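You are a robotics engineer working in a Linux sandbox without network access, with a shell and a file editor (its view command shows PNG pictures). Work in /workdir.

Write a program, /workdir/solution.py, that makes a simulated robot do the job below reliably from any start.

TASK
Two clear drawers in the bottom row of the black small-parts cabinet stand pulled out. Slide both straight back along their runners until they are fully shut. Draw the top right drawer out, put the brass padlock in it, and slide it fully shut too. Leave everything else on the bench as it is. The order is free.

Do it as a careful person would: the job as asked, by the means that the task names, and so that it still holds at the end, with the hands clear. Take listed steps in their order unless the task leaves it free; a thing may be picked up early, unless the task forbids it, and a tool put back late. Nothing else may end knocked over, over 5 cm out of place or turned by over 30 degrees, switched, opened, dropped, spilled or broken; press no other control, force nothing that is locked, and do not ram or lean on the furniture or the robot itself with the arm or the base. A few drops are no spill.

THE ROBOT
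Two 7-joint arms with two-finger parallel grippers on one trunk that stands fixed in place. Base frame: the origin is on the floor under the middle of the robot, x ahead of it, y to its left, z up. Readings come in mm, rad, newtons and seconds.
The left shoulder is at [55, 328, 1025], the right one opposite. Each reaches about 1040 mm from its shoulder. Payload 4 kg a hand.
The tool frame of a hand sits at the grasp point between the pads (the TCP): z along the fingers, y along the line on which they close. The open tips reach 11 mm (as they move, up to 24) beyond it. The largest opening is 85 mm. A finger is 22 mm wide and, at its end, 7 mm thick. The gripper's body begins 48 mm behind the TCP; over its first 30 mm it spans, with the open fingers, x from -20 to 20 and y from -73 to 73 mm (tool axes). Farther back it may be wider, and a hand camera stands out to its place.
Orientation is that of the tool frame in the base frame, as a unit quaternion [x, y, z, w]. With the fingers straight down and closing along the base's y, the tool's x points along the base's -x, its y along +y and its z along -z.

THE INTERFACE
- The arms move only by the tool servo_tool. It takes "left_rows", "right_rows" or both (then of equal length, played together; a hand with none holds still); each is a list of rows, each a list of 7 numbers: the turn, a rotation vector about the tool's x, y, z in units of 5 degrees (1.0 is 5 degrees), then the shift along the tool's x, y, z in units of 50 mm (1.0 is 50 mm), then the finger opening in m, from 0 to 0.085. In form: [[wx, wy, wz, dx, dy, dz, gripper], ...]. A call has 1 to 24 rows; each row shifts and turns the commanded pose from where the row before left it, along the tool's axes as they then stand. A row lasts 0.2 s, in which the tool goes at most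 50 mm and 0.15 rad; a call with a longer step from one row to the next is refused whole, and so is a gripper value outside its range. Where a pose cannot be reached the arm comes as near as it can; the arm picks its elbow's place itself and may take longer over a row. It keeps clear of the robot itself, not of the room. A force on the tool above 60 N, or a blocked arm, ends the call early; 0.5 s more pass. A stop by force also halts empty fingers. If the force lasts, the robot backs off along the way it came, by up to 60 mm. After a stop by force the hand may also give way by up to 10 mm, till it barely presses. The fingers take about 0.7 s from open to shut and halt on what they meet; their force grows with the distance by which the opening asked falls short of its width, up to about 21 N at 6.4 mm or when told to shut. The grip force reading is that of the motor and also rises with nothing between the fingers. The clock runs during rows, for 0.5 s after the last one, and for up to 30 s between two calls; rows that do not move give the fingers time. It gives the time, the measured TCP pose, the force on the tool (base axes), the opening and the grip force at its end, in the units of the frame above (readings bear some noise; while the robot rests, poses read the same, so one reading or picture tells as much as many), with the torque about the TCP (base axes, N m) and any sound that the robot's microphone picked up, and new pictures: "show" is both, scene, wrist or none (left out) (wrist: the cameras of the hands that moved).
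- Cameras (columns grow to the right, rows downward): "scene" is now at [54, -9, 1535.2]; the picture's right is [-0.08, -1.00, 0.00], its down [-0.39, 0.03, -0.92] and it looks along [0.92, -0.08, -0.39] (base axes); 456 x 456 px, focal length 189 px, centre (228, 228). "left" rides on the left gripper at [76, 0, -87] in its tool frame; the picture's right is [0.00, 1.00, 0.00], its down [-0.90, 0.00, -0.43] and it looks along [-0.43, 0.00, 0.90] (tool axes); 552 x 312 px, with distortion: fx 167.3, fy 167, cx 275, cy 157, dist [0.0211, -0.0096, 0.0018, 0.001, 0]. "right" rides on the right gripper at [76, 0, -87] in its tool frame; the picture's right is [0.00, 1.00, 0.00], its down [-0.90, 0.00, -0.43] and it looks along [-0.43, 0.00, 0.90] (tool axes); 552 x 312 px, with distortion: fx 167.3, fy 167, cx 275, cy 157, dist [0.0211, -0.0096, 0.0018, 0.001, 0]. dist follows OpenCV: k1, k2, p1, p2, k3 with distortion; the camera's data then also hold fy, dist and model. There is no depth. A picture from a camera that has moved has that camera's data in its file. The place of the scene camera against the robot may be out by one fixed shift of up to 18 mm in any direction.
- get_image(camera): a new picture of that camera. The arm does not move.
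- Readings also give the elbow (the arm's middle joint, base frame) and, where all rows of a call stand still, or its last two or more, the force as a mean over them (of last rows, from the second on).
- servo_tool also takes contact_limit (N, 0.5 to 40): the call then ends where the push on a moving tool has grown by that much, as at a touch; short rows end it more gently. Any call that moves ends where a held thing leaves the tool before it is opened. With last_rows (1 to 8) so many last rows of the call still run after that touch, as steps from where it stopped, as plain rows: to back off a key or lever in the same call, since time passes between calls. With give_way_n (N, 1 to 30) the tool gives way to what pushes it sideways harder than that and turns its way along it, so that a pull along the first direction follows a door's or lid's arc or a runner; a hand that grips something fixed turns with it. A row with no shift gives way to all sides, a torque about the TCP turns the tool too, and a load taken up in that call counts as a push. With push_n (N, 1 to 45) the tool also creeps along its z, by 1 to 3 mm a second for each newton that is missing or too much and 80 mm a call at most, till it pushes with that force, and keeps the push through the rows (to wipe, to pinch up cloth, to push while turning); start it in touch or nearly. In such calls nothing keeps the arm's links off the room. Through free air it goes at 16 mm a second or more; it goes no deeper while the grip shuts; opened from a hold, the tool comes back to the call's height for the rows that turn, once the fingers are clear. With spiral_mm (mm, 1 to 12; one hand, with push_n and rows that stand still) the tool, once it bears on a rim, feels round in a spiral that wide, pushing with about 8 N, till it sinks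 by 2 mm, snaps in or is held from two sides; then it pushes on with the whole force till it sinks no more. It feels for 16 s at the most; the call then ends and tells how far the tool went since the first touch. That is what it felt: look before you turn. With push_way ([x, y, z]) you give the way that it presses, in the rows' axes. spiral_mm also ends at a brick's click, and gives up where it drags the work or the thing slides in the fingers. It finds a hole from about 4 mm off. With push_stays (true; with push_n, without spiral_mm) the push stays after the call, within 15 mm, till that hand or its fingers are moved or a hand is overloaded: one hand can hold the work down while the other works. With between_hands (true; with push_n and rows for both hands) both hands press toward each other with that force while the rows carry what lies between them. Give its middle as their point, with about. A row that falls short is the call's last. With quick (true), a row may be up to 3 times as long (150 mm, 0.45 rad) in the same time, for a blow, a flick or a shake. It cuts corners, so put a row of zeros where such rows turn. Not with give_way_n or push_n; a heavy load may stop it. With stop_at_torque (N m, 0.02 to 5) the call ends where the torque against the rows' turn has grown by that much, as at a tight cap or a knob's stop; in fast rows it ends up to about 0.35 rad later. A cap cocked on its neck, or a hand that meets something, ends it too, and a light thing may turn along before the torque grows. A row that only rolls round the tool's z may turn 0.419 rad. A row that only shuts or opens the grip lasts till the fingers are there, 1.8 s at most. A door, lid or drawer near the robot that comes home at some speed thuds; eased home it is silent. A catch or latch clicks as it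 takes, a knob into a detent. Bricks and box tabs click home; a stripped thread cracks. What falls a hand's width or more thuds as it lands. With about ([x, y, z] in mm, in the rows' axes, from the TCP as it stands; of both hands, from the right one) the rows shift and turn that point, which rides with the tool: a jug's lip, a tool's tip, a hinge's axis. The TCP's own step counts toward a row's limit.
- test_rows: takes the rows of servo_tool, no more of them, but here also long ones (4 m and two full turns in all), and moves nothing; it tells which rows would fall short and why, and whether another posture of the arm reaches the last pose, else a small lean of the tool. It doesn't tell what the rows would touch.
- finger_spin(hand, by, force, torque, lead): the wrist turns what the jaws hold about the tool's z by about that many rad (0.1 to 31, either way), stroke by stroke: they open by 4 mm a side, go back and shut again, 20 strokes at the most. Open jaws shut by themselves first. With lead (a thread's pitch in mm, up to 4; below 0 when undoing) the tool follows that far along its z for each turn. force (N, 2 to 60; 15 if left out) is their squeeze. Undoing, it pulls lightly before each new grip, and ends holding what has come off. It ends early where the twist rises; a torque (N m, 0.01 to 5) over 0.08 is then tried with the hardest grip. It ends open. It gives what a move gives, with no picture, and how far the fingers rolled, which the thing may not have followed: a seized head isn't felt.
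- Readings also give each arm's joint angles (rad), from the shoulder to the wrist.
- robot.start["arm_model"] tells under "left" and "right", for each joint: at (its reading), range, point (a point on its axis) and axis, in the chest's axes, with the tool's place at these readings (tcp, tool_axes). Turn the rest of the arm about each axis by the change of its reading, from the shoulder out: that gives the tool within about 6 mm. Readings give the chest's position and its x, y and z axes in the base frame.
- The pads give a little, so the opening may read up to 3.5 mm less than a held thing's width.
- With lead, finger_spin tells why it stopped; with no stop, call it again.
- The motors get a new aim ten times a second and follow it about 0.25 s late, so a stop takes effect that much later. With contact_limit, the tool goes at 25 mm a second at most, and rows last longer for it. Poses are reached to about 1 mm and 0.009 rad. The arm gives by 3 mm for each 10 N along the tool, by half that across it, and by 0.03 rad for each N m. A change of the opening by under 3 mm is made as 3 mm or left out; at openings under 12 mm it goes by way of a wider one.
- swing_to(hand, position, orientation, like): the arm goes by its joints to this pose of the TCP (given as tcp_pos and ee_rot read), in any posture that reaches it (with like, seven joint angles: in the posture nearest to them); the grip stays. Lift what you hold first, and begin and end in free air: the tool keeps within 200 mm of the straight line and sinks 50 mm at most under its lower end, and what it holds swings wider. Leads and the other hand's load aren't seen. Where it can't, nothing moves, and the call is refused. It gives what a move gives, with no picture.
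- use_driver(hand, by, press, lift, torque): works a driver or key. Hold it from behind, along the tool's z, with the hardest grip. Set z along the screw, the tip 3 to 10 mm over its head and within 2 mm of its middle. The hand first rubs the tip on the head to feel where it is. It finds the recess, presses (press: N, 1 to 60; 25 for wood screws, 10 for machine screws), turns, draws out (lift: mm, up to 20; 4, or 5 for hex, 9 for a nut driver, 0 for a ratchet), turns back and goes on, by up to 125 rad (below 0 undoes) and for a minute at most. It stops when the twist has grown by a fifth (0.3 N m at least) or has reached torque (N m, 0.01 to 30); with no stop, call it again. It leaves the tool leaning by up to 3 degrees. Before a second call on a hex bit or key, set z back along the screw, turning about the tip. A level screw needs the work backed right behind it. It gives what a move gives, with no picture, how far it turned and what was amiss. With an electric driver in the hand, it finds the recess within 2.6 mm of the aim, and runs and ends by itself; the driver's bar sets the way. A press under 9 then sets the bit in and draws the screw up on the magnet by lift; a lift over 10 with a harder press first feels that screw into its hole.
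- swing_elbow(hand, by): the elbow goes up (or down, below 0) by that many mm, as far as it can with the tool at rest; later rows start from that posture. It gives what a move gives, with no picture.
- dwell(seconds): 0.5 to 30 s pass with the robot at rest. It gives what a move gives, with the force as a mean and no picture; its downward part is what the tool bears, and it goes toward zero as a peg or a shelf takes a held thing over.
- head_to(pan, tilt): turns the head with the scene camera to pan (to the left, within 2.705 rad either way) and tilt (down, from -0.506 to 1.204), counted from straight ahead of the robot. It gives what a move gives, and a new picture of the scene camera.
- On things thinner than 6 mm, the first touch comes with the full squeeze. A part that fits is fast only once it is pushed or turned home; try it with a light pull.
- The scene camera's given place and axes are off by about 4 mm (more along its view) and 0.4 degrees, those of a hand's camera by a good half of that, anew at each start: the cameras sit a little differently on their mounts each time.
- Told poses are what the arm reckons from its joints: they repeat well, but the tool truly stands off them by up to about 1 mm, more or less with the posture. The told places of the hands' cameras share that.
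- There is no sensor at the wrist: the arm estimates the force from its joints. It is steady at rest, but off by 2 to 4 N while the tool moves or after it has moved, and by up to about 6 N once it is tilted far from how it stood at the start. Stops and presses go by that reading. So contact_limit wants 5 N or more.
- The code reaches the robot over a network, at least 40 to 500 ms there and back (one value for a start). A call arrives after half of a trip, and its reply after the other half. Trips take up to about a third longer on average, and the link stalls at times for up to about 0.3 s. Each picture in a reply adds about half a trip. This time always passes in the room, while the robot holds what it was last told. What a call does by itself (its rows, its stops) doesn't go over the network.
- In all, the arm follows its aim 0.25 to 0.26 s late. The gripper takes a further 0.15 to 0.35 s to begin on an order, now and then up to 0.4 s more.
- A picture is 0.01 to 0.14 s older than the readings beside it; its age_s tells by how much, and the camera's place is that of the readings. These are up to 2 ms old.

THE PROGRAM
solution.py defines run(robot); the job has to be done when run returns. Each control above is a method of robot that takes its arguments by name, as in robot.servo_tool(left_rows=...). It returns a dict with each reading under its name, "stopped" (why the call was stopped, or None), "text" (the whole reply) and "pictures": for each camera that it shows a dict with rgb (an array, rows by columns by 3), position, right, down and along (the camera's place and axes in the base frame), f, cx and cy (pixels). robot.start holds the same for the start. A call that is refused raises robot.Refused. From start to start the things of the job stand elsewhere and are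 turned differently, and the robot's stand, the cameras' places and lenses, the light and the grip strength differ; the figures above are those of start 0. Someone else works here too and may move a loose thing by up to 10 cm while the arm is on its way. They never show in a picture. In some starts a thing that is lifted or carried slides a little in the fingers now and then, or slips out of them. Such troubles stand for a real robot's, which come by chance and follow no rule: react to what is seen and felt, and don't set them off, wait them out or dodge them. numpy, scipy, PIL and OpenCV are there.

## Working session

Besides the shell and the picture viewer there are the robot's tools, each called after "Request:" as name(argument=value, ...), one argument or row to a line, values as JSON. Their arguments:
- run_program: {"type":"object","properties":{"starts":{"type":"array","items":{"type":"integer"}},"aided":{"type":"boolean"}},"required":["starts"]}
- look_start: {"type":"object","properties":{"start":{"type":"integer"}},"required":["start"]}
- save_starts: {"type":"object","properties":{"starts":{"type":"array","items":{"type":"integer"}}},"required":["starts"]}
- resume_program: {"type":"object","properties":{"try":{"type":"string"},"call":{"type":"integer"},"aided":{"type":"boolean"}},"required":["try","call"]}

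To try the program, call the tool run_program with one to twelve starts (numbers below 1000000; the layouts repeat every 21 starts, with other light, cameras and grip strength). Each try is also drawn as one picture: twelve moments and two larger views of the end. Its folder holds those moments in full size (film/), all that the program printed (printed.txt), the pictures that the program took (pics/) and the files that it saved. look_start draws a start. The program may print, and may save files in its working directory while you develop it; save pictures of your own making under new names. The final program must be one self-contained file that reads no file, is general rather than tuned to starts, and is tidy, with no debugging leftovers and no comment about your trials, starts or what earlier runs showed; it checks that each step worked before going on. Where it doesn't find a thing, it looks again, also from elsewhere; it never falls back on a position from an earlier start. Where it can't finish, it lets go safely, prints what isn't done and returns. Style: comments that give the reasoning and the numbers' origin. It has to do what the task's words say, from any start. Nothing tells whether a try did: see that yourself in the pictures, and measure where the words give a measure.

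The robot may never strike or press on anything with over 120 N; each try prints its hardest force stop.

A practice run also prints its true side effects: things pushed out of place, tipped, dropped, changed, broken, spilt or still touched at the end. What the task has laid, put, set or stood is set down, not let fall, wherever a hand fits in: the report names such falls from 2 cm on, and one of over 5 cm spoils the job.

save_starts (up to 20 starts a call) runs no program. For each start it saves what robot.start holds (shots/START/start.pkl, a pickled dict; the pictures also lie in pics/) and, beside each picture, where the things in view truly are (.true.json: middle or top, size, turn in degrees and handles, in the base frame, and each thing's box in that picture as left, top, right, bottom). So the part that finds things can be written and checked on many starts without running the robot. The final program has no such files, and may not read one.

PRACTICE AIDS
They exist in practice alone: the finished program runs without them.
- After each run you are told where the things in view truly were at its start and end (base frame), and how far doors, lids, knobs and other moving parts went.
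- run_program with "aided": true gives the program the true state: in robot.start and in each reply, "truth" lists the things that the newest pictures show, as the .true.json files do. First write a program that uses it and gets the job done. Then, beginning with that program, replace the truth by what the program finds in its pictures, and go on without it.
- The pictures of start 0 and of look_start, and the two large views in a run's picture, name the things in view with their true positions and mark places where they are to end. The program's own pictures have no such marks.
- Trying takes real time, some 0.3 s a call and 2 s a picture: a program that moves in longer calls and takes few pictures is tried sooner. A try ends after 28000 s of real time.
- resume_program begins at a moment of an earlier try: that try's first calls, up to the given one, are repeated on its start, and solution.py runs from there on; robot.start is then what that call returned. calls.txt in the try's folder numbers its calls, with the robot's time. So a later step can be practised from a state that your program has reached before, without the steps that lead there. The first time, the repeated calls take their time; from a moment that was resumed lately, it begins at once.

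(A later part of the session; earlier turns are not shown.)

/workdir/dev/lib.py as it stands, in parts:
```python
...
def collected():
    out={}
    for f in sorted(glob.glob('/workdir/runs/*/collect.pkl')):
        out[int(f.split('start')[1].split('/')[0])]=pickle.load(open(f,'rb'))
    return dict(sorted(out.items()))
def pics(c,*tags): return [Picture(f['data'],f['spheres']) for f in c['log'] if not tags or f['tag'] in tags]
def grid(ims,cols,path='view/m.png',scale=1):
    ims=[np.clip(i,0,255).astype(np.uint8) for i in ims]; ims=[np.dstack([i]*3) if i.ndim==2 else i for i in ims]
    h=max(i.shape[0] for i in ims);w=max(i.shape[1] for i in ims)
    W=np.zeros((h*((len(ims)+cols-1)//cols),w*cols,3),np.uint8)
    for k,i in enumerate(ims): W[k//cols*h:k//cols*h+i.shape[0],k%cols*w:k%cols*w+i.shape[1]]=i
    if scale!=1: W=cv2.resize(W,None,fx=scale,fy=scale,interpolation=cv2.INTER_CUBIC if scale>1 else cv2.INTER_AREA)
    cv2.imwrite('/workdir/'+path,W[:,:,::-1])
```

View /workdir/view/m.png

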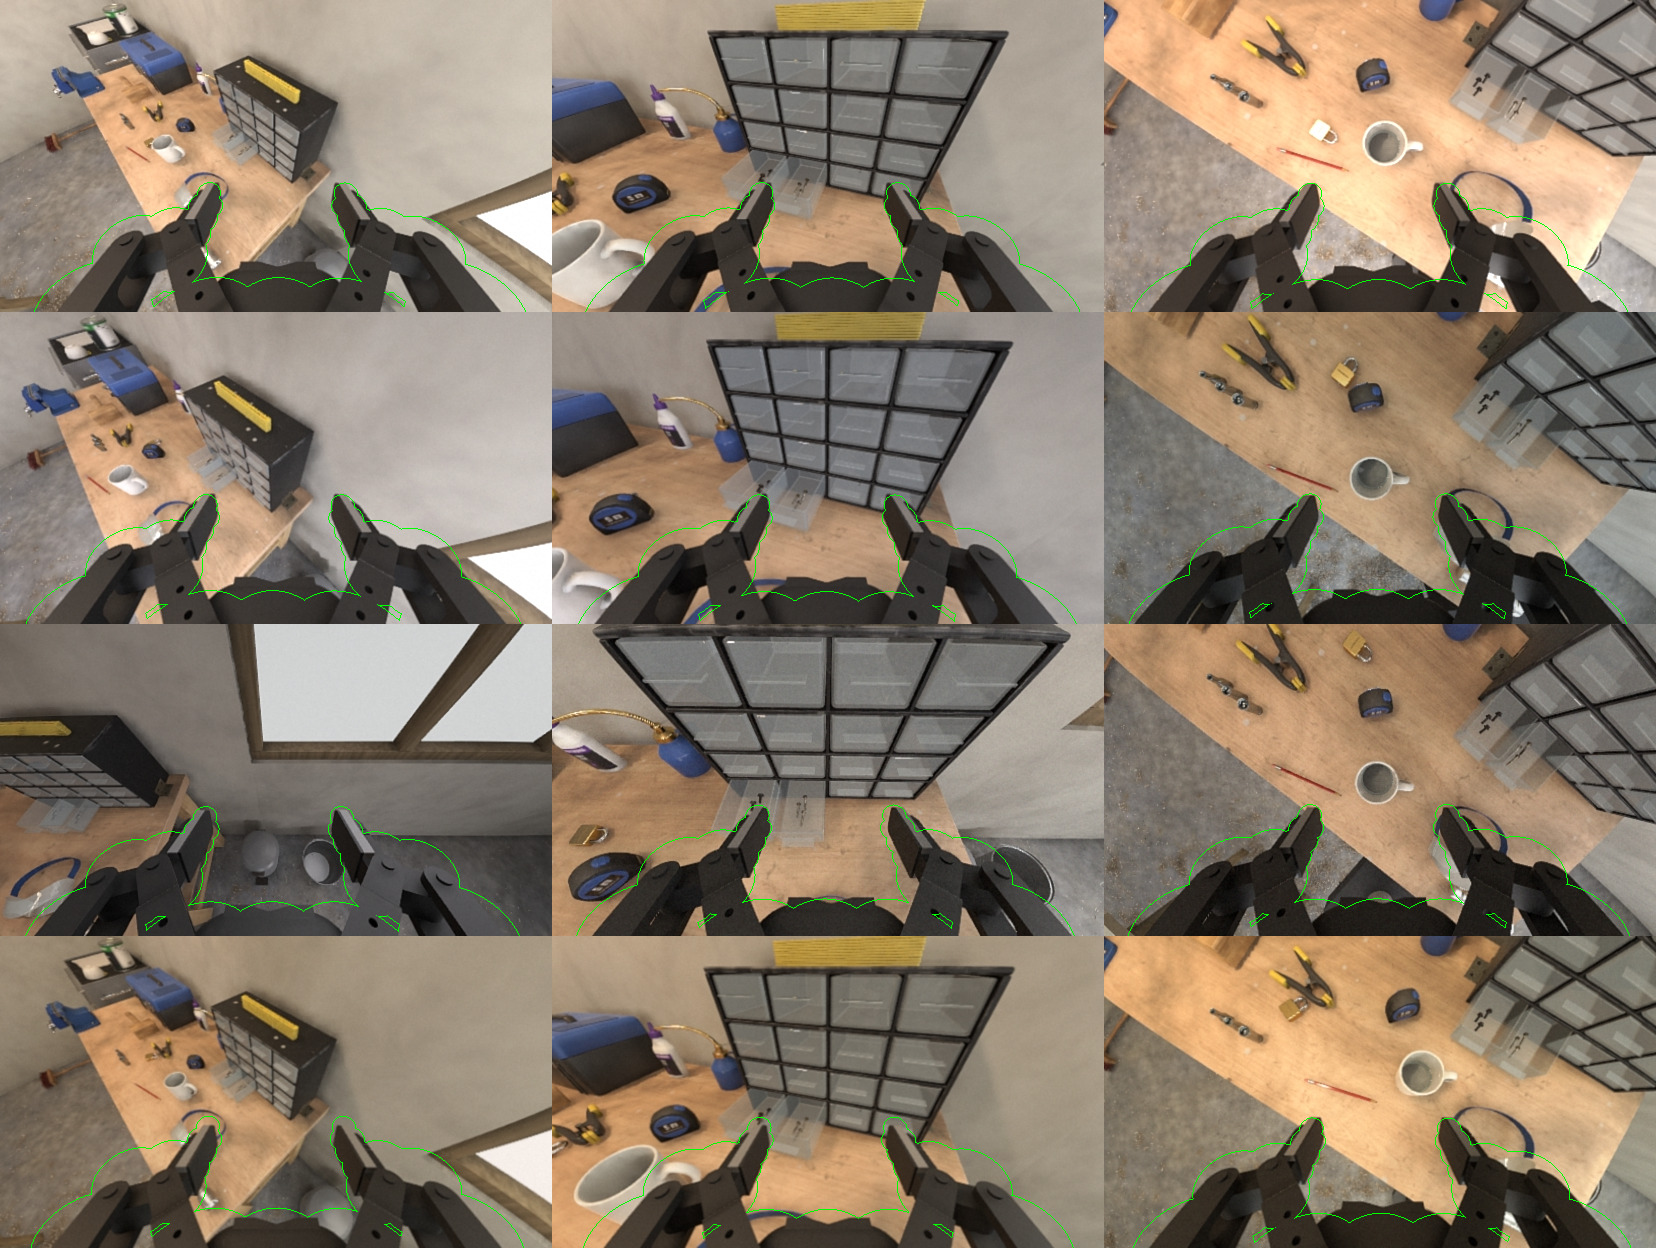

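```bash
cd /workdir; ls; ls src dev runs; cat src/a_head.py src/b_robot.py
```

```text
dev
pics
runs
shots
solution.py
src
start0
view
dev:
base0.py
cam.py
collect.py
lib.py
mont.py
summ.py

runs:
002_start1
004_start1
005_start1
006_start1
007_start12
007_start2
008_start0
008_start10
008_start13
008_start15
008_start18
008_start19
008_start3
008_start4
008_start5
008_start7

src:
a_head.py
b_robot.py
c_body.py
"""Shut two drawers of a small-parts cabinet and lock the padlock away in a third.

Lengths are in mm and angles in degrees (joint angles in rad). Points are in the
robot's base frame unless a name or comment says otherwise.
"""
import itertools

import cv2
import numpy as np
from scipy import ndimage, optimize
from scipy.spatial.transform import Rotation

UP = np.array([0.0, 0.0, 1.0])
SIDES = ("left", "right")


class Stuck(Exception):
    """A step did not work and cannot be mended where it happened."""


# ------------------------------------------------------------------ the robot

OPEN = 85.0                              # largest opening of the fingers
PAD = 11.0                               # half the width of a finger
CAMERA_AT = np.array([76.0, 0.0, -87.0])  # hand camera, in the tool frame
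CAMERA_DIP = 25.5                        # its view leans this far toward the fingers


def level(heading):
    """The horizontal unit vector of a heading."""
    a = np.radians(heading)
    return np.array([np.cos(a), np.sin(a), 0.0])


def heading_of(vector):
    return np.degrees(np.arctan2(vector[1], vector[0]))


def wrapped(angle, period=360.0):
    return (angle + period / 2) % period - period / 2


def attitude(heading, pitch):
    """Tool axes (columns) with the fingers `pitch` below level and closing level.

    The camera is on top, or ahead when the fingers point straight down.
    """
    p = np.radians(pitch)
    z = level(heading) * np.cos(p) - UP * np.sin(p)
    x = level(heading) * np.sin(p) + UP * np.cos(p)
    return np.column_stack([x, level(heading - 90), z])


def tip_reach(opening):
    """How far the fingertips stand beyond the TCP.

    Each finger swings on a 57.5 mm link, so the tips go from 11 mm when open to
    24 mm when shut.
    """
    return np.sqrt(57.5 ** 2 - (opening / 2 - 5.5) ** 2) - 33.0


def hand_spheres(opening):
    """Spheres (x, y, z, radius; tool frame) round hand and wrist, pads first.

    The sizes are read off pictures of one hand taken with the other's camera.
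    """
    tip, half, part = tip_reach(opening), opening / 2, opening / OPEN
    knuckle = np.array([half + 21, tip - 47])
    crank = np.array([52 + 9 * part, -62 - 18 * part])
    links = [np.array([half + 8, tip - 42]), knuckle, (knuckle + crank) / 2, crank]
    signs = list(itertools.product((-1, 1), repeat=2))
    spheres = [(5.5 * i, (half + 3.5) * j, tip - d, 6) for d in (6, 18, 30) for i, j in signs]
    spheres += [(8 * i, y * j, z, 12) for y, z in links for i, j in signs]
    spheres += [(0, y, -72, 23) for y in (-22, 0, 22)]                        # palm
    spheres += [(80, 0, -96, 21), (55, 0, -113, 10)]                          # camera, stalk
    spheres += [(-41, 6 * i, -98 + 10 * j, 16) for i, j in signs]             # box opposite it
    spheres += [(55, y, -151, 15) for y in (-34, -12, 12, 34)]                # wrist module
    spheres += [(0, 0, z, 39) for z in (-120, -150, -180, -210)]
    spheres += [(0, 0, -245, 42), (0, 0, -280, 47), (0, 0, -310, 48)]         # wrist joint
    return np.array(spheres, float)


PADS = 12      # so many of the spheres make the two pads


class Arm:
    """Kinematics of one arm. Every method works on many postures at once."""

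    def __init__(self, start, side):
        model = start["arm_model"][side]
        chest, axes = np.array(start["chest position"]), np.array(start["chest axes"])
        self.zero = np.array(model["at"])
        self.low, self.high = np.array(model["range"]).T
        self.points = chest + np.array(model["point"]) @ axes
        self.axes = np.array(model["axis"]) @ axes
        self.tcp = chest + np.array(model["tcp"]) @ axes
        self.tool = (np.array(model["tool_axes"]) @ axes).T
        self.shoulder = self.points[1]

    def forward(self, q):
        """TCP, tool axes, and each joint's point and axis for postures q (n x 7)."""
        turned = np.tile(np.eye(3), (len(q), 1, 1))
        shift = np.zeros((len(q), 3))
        points, axes = [], []
        for j in range(7):
            points.append(turned @ self.points[j] + shift)
            axes.append(turned @ self.axes[j])
            turn = Rotation.from_rotvec(axes[j] * (q[:, j:j + 1] - self.zero[j])).as_matrix()
            turned = turn @ turned
            shift = (turn @ (shift - points[j])[..., None])[..., 0] + points[j]
        return turned @ self.tcp + shift, turned @ self.tool, np.stack(points, 1), np.stack(axes, 1)

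    def inverse(self, places, tools):
        """Elbow-up postures for tool poses, and which of them are sound.

        The arm is first laid out in the upright plane through shoulder and wrist,
        then damped Newton steps close the rest. A sound posture keeps 0.15 rad
        from every stop, so the arm is also a little short of full stretch.
        """
        upper, fore, hand = (np.linalg.norm(a - b) for a, b in (
            (self.points[3], self.points[1]), (self.points[5], self.points[3]), (self.tcp, self.points[5])))
        wrist = places - hand * tools[:, :, 2] - self.shoulder
        span = np.clip(np.linalg.norm(wrist, axis=1), upper - fore + 1, upper + fore - 1)
        q = np.zeros((len(places), 7))
        q[:, 0] = np.arctan2(wrist[:, 1], wrist[:, 0]) * self.axes[0, 2]
        q[:, 1] = (np.arctan2(np.hypot(*wrist.T[:2]), wrist[:, 2])
                   - np.arccos((upper ** 2 + span ** 2 - fore ** 2) / (2 * upper * span)))
        q[:, 3] = np.arccos((span ** 2 - upper ** 2 - fore ** 2) / (2 * upper * fore))
        ahead = np.sum(tools[:, :2, 2] * wrist[:, :2], 1) / np.hypot(*wrist.T[:2])
        q[:, 5] = np.arctan2(ahead, tools[:, 2, 2]) % (2 * np.pi) - q[:, 1] - q[:, 3]
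        _, tool, _, axes = self.forward(q)
        q[:, 6] = np.arctan2(np.sum(np.cross(tool[:, :, 0], tools[:, :, 0]) * axes[:, 6], 1),
                             np.sum(tool[:, :, 0] * tools[:, :, 0], 1))
        lever = 300.0     # weighs a turn against a shift: about the hand's length
        for _ in range(25):
            place, tool, points, axes = self.forward(q)
            turn = Rotation.from_matrix(tools @ tool.transpose(0, 2, 1)).as_rotvec()
            error = np.hstack([(places - place) / lever, turn])
            jacobian = np.concatenate([np.cross(axes, place[:, None] - points) / lever, axes], 2)
            jacobian[:, 2] *= 0.3      # the upper arm's roll lowers the elbow: spare it
            normal = jacobian.transpose(0, 2, 1) @ jacobian + 2e-3 * np.eye(6)
            step = (jacobian @ np.linalg.solve(normal, error[..., None]))[..., 0]
            step[:, 2] *= 0.3
            step /= np.maximum(1.0, np.abs(step).max(1, keepdims=True) / 0.4)
            q = np.clip(q + step, self.low + 0.15, self.high - 0.15)
        return q, np.linalg.norm(error, axis=1) * lever < 1.0

    def spheres(self, q, opening, pose=None):
        """Centres (n x m x 3) and radii of spheres round hand, forearm and upper arm."""
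        place, tool, points, _ = self.forward(q)
        if pose is not None:
            place, tool = pose
        hand = hand_spheres(opening)
        centres = [place[:, None] + hand[:, :3] @ tool.transpose(0, 2, 1)]
        parts = np.linspace(0, 1, 7)[1:, None]
        for a, b in ((5, 3), (3, 1)):
            centres.append(points[:, a:a + 1] + parts * (points[:, b:b + 1] - points[:, a:a + 1]))
        return np.concatenate(centres, 1), np.r_[hand[:, 3], np.full(2 * len(parts), 50.0)]
```

```bash
cd /workdir; cat src/c_body.py; cat dev/lib.py dev/collect.py dev/mont.py dev/cam.py
```

```text
def between(a, b, count):
    """`count` poses on the straight way from pose a (left out) to pose b."""
    turn = Rotation.from_matrix(a[1].T @ b[1]).as_rotvec()
    return [(a[0] + (b[0] - a[0]) * s, a[1] @ Rotation.from_rotvec(turn * s).as_matrix())
            for s in np.arange(1, count + 1) / count]


def angle_between(tool_a, tool_b):
    return np.degrees(Rotation.from_matrix(tool_a.T @ tool_b).magnitude())


def fine_steps(poses, step, turn):
    """The way through `poses`, cut into steps of at most `step` mm and `turn` degrees."""
    way = [poses[0]]
    for a, b in zip(poses, poses[1:]):
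        count = np.ceil(max(np.linalg.norm(b[0] - a[0]) / step, angle_between(a[1], b[1]) / turn, 1))
        way += between(a, b, int(count))
    return way


def stacked(poses):
    return np.array([p[0] for p in poses]), np.array([p[1] for p in poses])


class Picture:
    """One picture with its camera, and a mask of what the robot's arms leave in view."""

    def __init__(self, data, own_spheres):
        self.rgb = np.asarray(data["rgb"], np.float32)
        self.place = np.array(data["position"], float)
        self.axes = np.array([data["right"], data["down"], data["along"]], float)
        self.focal = np.array([data["f"], data.get("fy", data["f"])])
        self.middle = np.array([data["cx"], data["cy"]])
        self.lens = np.array(data.get("dist", np.zeros(5)), float)
        self.grey = self.rgb.mean(2)
        rows, columns = np.indices(self.grey.shape)
        pixels = np.dstack([columns, rows]).reshape(-1, 1, 2).astype(np.float32)
        matrix = np.array([[self.focal[0], 0, self.middle[0]], [0, self.focal[1], self.middle[1]], [0, 0, 1]])
        flat = cv2.undistortPoints(pixels, matrix, self.lens).reshape(*self.grey.shape, 2)
        rays = np.dstack([flat, np.ones_like(self.grey)]) @ self.axes
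        self.rays = rays / np.linalg.norm(rays, axis=2, keepdims=True)
        self.clear = np.ones(self.grey.shape, bool)
        for centre, radius in zip(*own_spheres):
            way = centre - self.place
            if np.linalg.norm(way) > radius + 25:      # not the camera's own housing
                self.clear &= self.rays @ way < np.sqrt(way @ way - (radius + 1) ** 2)

    def pixels(self, points):
        """Where points fall in the picture; far outside it if they are not in view."""
        local = (points - self.place) @ self.axes.T
        depth = np.maximum(local[..., 2], 1e-3)
        x, y = local[..., 0] / depth, local[..., 1] / depth
        k1, k2, p1, p2, k3 = self.lens
        r2 = x * x + y * y
        ahead = r2 < 4.5      # past the picture's corners the lens formula folds back
        r2 = np.minimum(r2, 4.5)
        bend = 1 + r2 * (k1 + r2 * (k2 + r2 * k3))
        bent = np.stack([x * bend + 2 * p1 * x * y + p2 * (r2 + 2 * x * x),
                         y * bend + 2 * p2 * x * y + p1 * (r2 + 2 * y * y)], -1)
        return np.where(ahead[..., None], self.middle + self.focal * bent, -1e3).astype(np.float32)

    def sample(self, layer, points):
        """A layer of this picture at points (rows x columns x 3), and where it holds."""
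        at = self.pixels(points)
        values = cv2.remap(np.asarray(layer, np.float32), at, None, cv2.INTER_LINEAR)
        seen = cv2.remap(self.clear.astype(np.float32), at, None, cv2.INTER_LINEAR) > 0.99
        return values, seen


class Body:
    """The robot's controls in terms of poses: (place of the TCP, tool axes as columns)."""

    def __init__(self, robot):
        self.robot = robot
        self.reply = robot.start
        self.arms = {side: Arm(robot.start, side) for side in SIDES}
        self.asked = {side: OPEN for side in SIDES}

    def pose(self, side):
        return (np.array(self.reply[side + "_tcp_pos"], float),
                Rotation.from_quat(self.reply[side + "_ee_rot"]).as_matrix())

    def joints(self, side):
        return np.array(self.reply[side + "_joint angles"], float)

    def opening(self, side):
        return self.reply[side + "_gripper_width"]

    def spheres(self, side):
        centres, radii = self.arms[side].spheres(
            self.joints(side)[None], self.opening(side), stacked([self.pose(side)]))
        return centres[0], radii

    def picture(self, camera):
        data = self.robot.get_image(camera=camera)["pictures"][camera]
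        return Picture(data, [np.concatenate(both) for both in zip(*map(self.spheres, SIDES))])

    def grip(self, side, opening):
        """Set the fingers and return the opening that they come to."""
        self.asked[side] = opening
        self.reply = self.robot.servo_tool(**{side + "_rows": [[0.0] * 6 + [opening / 1000]]})
        return self.opening(side)

    def rows(self, side, poses, step, turn):
        way = fine_steps([self.pose(side), *poses], step, turn)
        return [[*(Rotation.from_matrix(a[1].T @ b[1]).as_rotvec(degrees=True) / 5),
                 *(a[1].T @ (b[0] - a[0]) / 50), self.asked[side] / 1000]
                for a, b in zip(way, way[1:])]

    def glide(self, side, poses, step=30.0, touch=None):
        """Go straight through poses, `step` mm a row; False if something stopped the hand.

        With `touch` the hand stops where it meets that many newtons.
        """
        rows = self.rows(side, poses, step, 5.0)
        limit = {"contact_limit": touch} if touch else {}
        for first in range(0, len(rows), 24):
            self.reply = self.robot.servo_tool(**{side + "_rows": rows[first:first + 24]}, **limit)
            if self.reply["stopped"]:
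                return False
        return self.is_at(side, poses[-1])

    def swing(self, side, pose, posture):
        """Go by the joints to a pose; False if the robot declines or does not get there."""
        try:
            self.reply = self.robot.swing_to(
                hand=side, position=pose[0].tolist(), like=posture.tolist(),
                orientation=Rotation.from_matrix(pose[1]).as_quat().tolist())
        except self.robot.Refused:
            return False
        return self.is_at(side, pose)

    def is_at(self, side, pose):
        # Poses are reached to about 1 mm and half a degree; several times that is a miss.
        place, tool = self.pose(side)
        return np.linalg.norm(place - pose[0]) < 4 and angle_between(tool, pose[1]) < 2.5
import glob,pickle,time,sys
SRC=''.join(open(f).read() for f in sorted(glob.glob('/workdir/src/*.py')))
exec(compile(SRC,'SRC','exec'))
np.set_printoptions(precision=1,suppress=True,linewidth=170)
def collected():
    out={}
    for f in sorted(glob.glob('/workdir/runs/*/collect.pkl')):
        out[int(f.split('start')[1].split('/')[0])]=pickle.load(open(f,'rb'))
    return dict(sorted(out.items()))
def pics(c,*tags): return [Picture(f['data'],f['spheres']) for f in c['log'] if not tags or f['tag'] in tags]
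def grid(ims,cols,path='view/m.png',scale=1):
    ims=[np.clip(i,0,255).astype(np.uint8) for i in ims]; ims=[np.dstack([i]*3) if i.ndim==2 else i for i in ims]
    h=max(i.shape[0] for i in ims);w=max(i.shape[1] for i in ims)
    W=np.zeros((h*((len(ims)+cols-1)//cols),w*cols,3),np.uint8)
    for k,i in enumerate(ims): W[k//cols*h:k//cols*h+i.shape[0],k%cols*w:k%cols*w+i.shape[1]]=i
    if scale!=1: W=cv2.resize(W,None,fx=scale,fy=scale,interpolation=cv2.INTER_CUBIC if scale>1 else cv2.INTER_AREA)
    cv2.imwrite('/workdir/'+path,W[:,:,::-1])

import pickle
def run(robot):
    b=Body(robot); T={}; log=[]
    def pic(c,tag):
        rep=robot.get_image(camera=c)
        for t in rep['truth']: T[t['name']]=t
        log.append(dict(tag=tag,cam=c,data=rep['pictures'][c],spheres=[np.concatenate(x) for x in zip(*map(b.spheres,SIDES))],truth=rep['truth']))
    def go(side,poses):
        q,ok=b.arms[side].inverse(*stacked(poses))
        for i in np.flatnonzero(ok)[:3]:
            if b.swing(side,poses[i],q[i]): return True
            print('swing failed',side,poses[i][0],b.reply['stopped'])
        return False
    def view(target,dist,el,h):
        R=attitude(h,el+12-CAMERA_DIP)
        return target-dist*attitude(h,el)[:,2]-R@CAMERA_AT,R
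    for t in robot.start['truth']: T[t['name']]=t
    home={s:(np.array([430,300*k,1370.]),attitude(0,30)) for s,k in (('left',1),('right',-1))}
    for s in SIDES: print('home',s,go(s,[home[s]]))
    for s in SIDES: pic(s,'home')
    pic('scene','home')
    tr=T['top right fixings cabinet drawer']; a=np.array(tr['axis'],float); a/=np.linalg.norm(a); r=np.cross(UP,a)
    O=np.array(tr['handles'][0])-a*9-r*145.5; O[2]=880
    near=lambda p:min(SIDES,key=lambda s:np.linalg.norm(b.arms[s].shoulder-p))
    s=near(O+r*100); h0=heading_of(-a)
    hr=heading_of(O-b.arms[s].shoulder)
    print('cab',go(s,[view(O+UP*170,d,e,h0+f*wrapped(hr-h0)) for d,e in ((300,25),(280,35),(250,35),(250,45)) for f in (.3,.5,.7)])); pic(s,'cab')
    for x in (-50,-300,-550):
        X=O+r*x+a*220; s2=near(X)
        if s2!=s: go(s,[home[s]])
        s=s2; hr=heading_of(X-b.arms[s].shoulder)
        print('top',go(s,[view(X,400,e,hr) for e in (85,80,75,70,65,60,55,50)])); pic(s,'top')
    P=np.array(T['padlock']['centre']); s2=near(P)
    if s2!=s: go(s,[home[s]])
    s=s2; hr=heading_of(P-b.arms[s].shoulder)
    print('near',go(s,[view(P,290,e,hr) for e in (95,85,80,75,70,65,60,55,50,45)])); pic(s,'near')
    print('near',go(s,[view(P,300,e,hr+d) for d in (40,25,15) for e in (65,55,50)])); pic(s,'near')
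    for f in log: f['data']={k:v for k,v in f['data'].items()}
    pickle.dump(dict(log=log,truth=T,O=O,a=a),open('collect.pkl','wb'))
import sys
from PIL import Image, ImageDraw
def mont(files,cols,scale=1,out='view/m.png'):
    ims=[Image.open(f).convert('RGB') for f in files]
    w=int(max(i.width for i in ims)*scale);h=int(max(i.height for i in ims)*scale)
    W=Image.new('RGB',(w*cols,h*((len(ims)+cols-1)//cols)))
    for k,(i,f) in enumerate(zip(ims,files)):
        i=i.resize((int(i.width*scale),int(i.height*scale)),Image.BICUBIC)
        ImageDraw.Draw(i).text((3,3),f.replace('runs/','').replace('pics/',''),fill=(255,0,255))
        W.paste(i,((k%cols)*w,(k//cols)*h))
    W.save(out)
if __name__=='__main__':
    mont(sys.argv[3:],int(sys.argv[1]),float(sys.argv[2]))
import numpy as np, json, cv2
def load(path):
    c=json.load(open(path.replace('.png','.json')))
    for k in ('position','right','down','along'): c[k]=np.array(c[k],float)
    c['rgb']=cv2.imread(path)[:,:,::-1].copy()
    return c
def proj(c,P):
    d=np.asarray(P,float)-c['position']; z=d@c['along']; x=d@c['right']/z; y=d@c['down']/z
    if 'dist' in c:
        k1,k2,p1,p2,k3=c['dist']; r2=x*x+y*y; g=1+k1*r2+k2*r2*r2
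        x,y=x*g+2*p1*x*y+p2*(r2+2*x*x), y*g+p1*(r2+2*y*y)+2*p2*x*y
    return np.stack([c['cx']+c['f']*x,c['cy']+c.get('fy',c['f'])*y],-1)
def ray(c,uv):
    K=np.array([[c['f'],0,c['cx']],[0,c.get('fy',c['f']),c['cy']],[0,0,1]])
    x,y=cv2.undistortPoints(np.array([[uv]],float),K,np.array(c.get('dist',[0]*5),float))[0,0]
    d=c['along']+x*c['right']+y*c['down']; return d/np.linalg.norm(d)
def tri(obs):
    A=np.zeros((3,3));b=np.zeros(3)
    for c,uv in obs:
        d=ray(c,uv);M=np.eye(3)-np.outer(d,d);A+=M;b+=M@c['position']
    return np.linalg.solve(A,b)
def warp(c,P):
    uv=proj(c,P).astype(np.float32)
    return cv2.remap(c['rgb'],uv[...,0],uv[...,1],cv2.INTER_CUBIC)
```

```bash
cd /workdir; cat > dev/t1.py <<'E'
exec(open('dev/lib.py').read())
C=collected()
for s in (4,):
    c=C[s]
    print([ (f['tag'],f['cam']) for f in c['log']])
    grid([p.rgb for p in pics(c)],3)
    for t in c['truth'].values(): print(t)
E
python dev/t1.py
```

```text
[('home', 'left'), ('home', 'right'), ('home', 'scene'), ('cab', 'right'), ('top', 'left'), ('top', 'left'), ('top', 'left'), ('near', 'left'), ('near', 'left')]
{'name': 'bottom left fixings cabinet drawer', 'centre': [830.0, -30.0, 909.0], 'handles': [[771.0, 29.0, 924.0]], 'moves': 'slides', 'axis': [-0.71, 0.71, 0.0], 'now': 100.0, 'shut_open': [0.0, 125.0]}
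{'name': 'bottom second fixings cabinet drawer', 'centre': [761.0, -99.0, 909.0], 'handles': [[703.0, -40.0, 924.0]], 'moves': 'slides', 'axis': [-0.71, 0.71, 0.0], 'now': 100.0, 'shut_open': [0.0, 125.0]}
{'name': 'top right fixings cabinet drawer', 'centre': [695.0, -306.0, 1128.0], 'handles': [[636.0, -248.0, 1143.0]], 'moves': 'slides', 'axis': [-0.71, 0.71, 0.0], 'now': 0.0, 'shut_open': [0.0, 125.0]}
{'name': 'top right fixings cabinet drawer inside', 'top': [696.0, -308.0, 1111.0], 'size': [83.0, 145.0], 'yaw': -135.0}
{'name': 'second right fixings cabinet drawer', 'centre': [695.0, -306.0, 1055.0], 'handles': [[636.0, -248.0, 1070.0]], 'moves': 'slides', 'axis': [-0.71, 0.71, 0.0], 'now': 0.0, 'shut_open': [0.0, 125.0]}
{'name': 'third right fixings cabinet drawer', 'centre': [695.0, -306.0, 982.0], 'handles': [[636.0, -248.0, 997.0]], 'moves': 'slides', 'axis': [-0.71, 0.71, 0.0], 'now': 0.0, 'shut_open': [0.0, 125.0]}
{'name': 'safety goggles', 'centre': [559.0, 36.0, 917.0], 'size': [164.0, 159.0, 76.0], 'yaw': -115.0, 'tilt': 1, 'foot_top_z': [879.0, 956.0]}
{'name': 'bottom right fixings cabinet drawer', 'centre': [695.0, -306.0, 909.0], 'handles': [[636.0, -248.0, 924.0]], 'moves': 'slides', 'axis': [-0.71, 0.71, 0.0], 'now': 0.0, 'shut_open': [0.0, 125.0]}
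{'name': 'top third fixings cabinet drawer', 'centre': [763.0, -238.0, 1128.0], 'handles': [[705.0, -179.0, 1143.0]], 'moves': 'slides', 'axis': [-0.71, 0.71, 0.0], 'now': 0.0, 'shut_open': [0.0, 125.0]}
{'name': 'torch', 'centre': [388.0, 8.0, 902.0], 'size': [167.0, 44.0, 44.0], 'yaw': -130.0, 'tilt': 0, 'foot_top_z': [880.0, 924.0], 'handles': [[402.0, 27.0, 898.0]]}
{'name': 'second third fixings cabinet drawer', 'centre': [763.0, -238.0, 1055.0], 'handles': [[705.0, -179.0, 1070.0]], 'moves': 'slides', 'axis': [-0.71, 0.71, 0.0], 'now': 0.0, 'shut_open': [0.0, 125.0]}
{'name': 'mug', 'centre': [710.0, 225.0, 927.0], 'size': [116.0, 78.0, 95.0], 'yaw': -105.0, 'tilt': 0, 'foot_top_z': [880.0, 975.0], 'handles': [[696.0, 173.0, 935.0]]}
{'name': 'third third fixings cabinet drawer', 'centre': [763.0, -238.0, 982.0], 'handles': [[705.0, -179.0, 997.0]], 'moves': 'slides', 'axis': [-0.71, 0.71, 0.0], 'now': 0.0, 'shut_open': [0.0, 125.0]}
{'name': 'pencil', 'centre': [723.0, 408.0, 884.0], 'size': [172.0, 8.0, 8.0], 'yaw': -120.0, 'tilt': 0, 'foot_top_z': [880.0, 888.0]}
{'name': 'padlock', 'centre': [941.0, 264.0, 887.0], 'size': [40.0, 62.0, 15.0], 'yaw': -135.0, 'tilt': 0, 'foot_top_z': [880.0, 895.0]}
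{'name': 'folding rule', 'centre': [801.0, -207.0, 1197.0], 'size': [235.0, 17.0, 34.0], 'yaw': -137.0, 'tilt': 0, 'foot_top_z': [1180.0, 1214.0]}
{'name': 'spare screw', 'centre': [741.0, -77.0, 895.0], 'size': [10.0, 10.0, 33.0], 'yaw': -153.0, 'tilt': 85, 'foot_top_z': [887.0, 903.0]}
{'name': 'second second fixings cabinet drawer', 'centre': [832.0, -169.0, 1055.0], 'handles': [[773.0, -111.0, 1070.0]], 'moves': 'slides', 'axis': [-0.71, 0.71, 0.0], 'now': 0.0, 'shut_open': [0.0, 125.0]}
{'name': 'top second fixings cabinet drawer', 'centre': [832.0, -169.0, 1128.0], 'handles': [[773.0, -111.0, 1143.0]], 'moves': 'slides', 'axis': [-0.71, 0.71, 0.0], 'now': 0.0, 'shut_open': [0.0, 125.0]}
{'name': 'spare drum bolt', 'centre': [840.0, -40.0, 897.0], 'size': [14.0, 14.0, 21.0], 'yaw': -174.0, 'tilt': 76, 'foot_top_z': [886.0, 908.0]}
{'name': 'top left fixings cabinet drawer', 'centre': [900.0, -101.0, 1128.0], 'handles': [[842.0, -42.0, 1143.0]], 'moves': 'slides', 'axis': [-0.71, 0.71, 0.0], 'now': 0.0, 'shut_open': [0.0, 125.0]}
{'name': 'tape measure', 'centre': [871.0, 231.0, 913.0], 'size': [72.0, 32.0, 67.0], 'yaw': -85.0, 'tilt': 1, 'foot_top_z': [880.0, 947.0]}
{'name': 'second left fixings cabinet drawer', 'centre': [900.0, -101.0, 1055.0], 'handles': [[842.0, -42.0, 1070.0]], 'moves': 'slides', 'axis': [-0.71, 0.71, 0.0], 'now': 0.0, 'shut_open': [0.0, 125.0]}
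{'name': 'seventeen millimetre socket', 'centre': [904.0, 482.0, 902.0], 'size': [24.0, 24.0, 44.0], 'yaw': 15.0, 'tilt': 0, 'foot_top_z': [880.0, 924.0]}
{'name': 'thirteen millimetre socket', 'centre': [932.0, 511.0, 902.0], 'size': [22.0, 22.0, 44.0], 'yaw': -15.0, 'tilt': 0, 'foot_top_z': [880.0, 924.0]}
{'name': 'spring clamp', 'centre': [996.0, 410.0, 892.0], 'size': [152.0, 43.0, 23.0], 'yaw': -145.0, 'tilt': 1, 'foot_top_z': [879.0, 906.0], 'handles': [[1014.0, 449.0, 892.0]]}
{'name': 'eight millimetre socket', 'centre': [960.0, 539.0, 902.0], 'size': [22.0, 22.0, 44.0], 'yaw': -45.0, 'tilt': 0, 'foot_top_z': [880.0, 924.0]}
{'name': 'right tool box catch', 'centre': [1184.0, 524.0, 1000.0], 'handles': [[1180.0, 529.0, 1024.0]], 'moves': 'turns', 'axis': [-0.71, -0.71, 0.0], 'pivot': [1187.0, 521.0, 981.0], 'now': 0.0, 'shut_open': [0.0, 80.0]}
{'name': 'oil can', 'centre': [1052.0, 51.0, 973.0], 'size': [186.0, 78.0, 186.0], 'yaw': -105.0, 'tilt': 0, 'foot_top_z': [880.0, 1066.0], 'handles': [[1029.0, -37.0, 940.0]]}
{'name': 'third left fixings cabinet drawer', 'centre': [900.0, -101.0, 982.0], 'handles': [[842.0, -42.0, 997.0]], 'moves': 'slides', 'axis': [-0.71, 0.71, 0.0], 'now': 0.0, 'shut_open': [0.0, 125.0]}
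```

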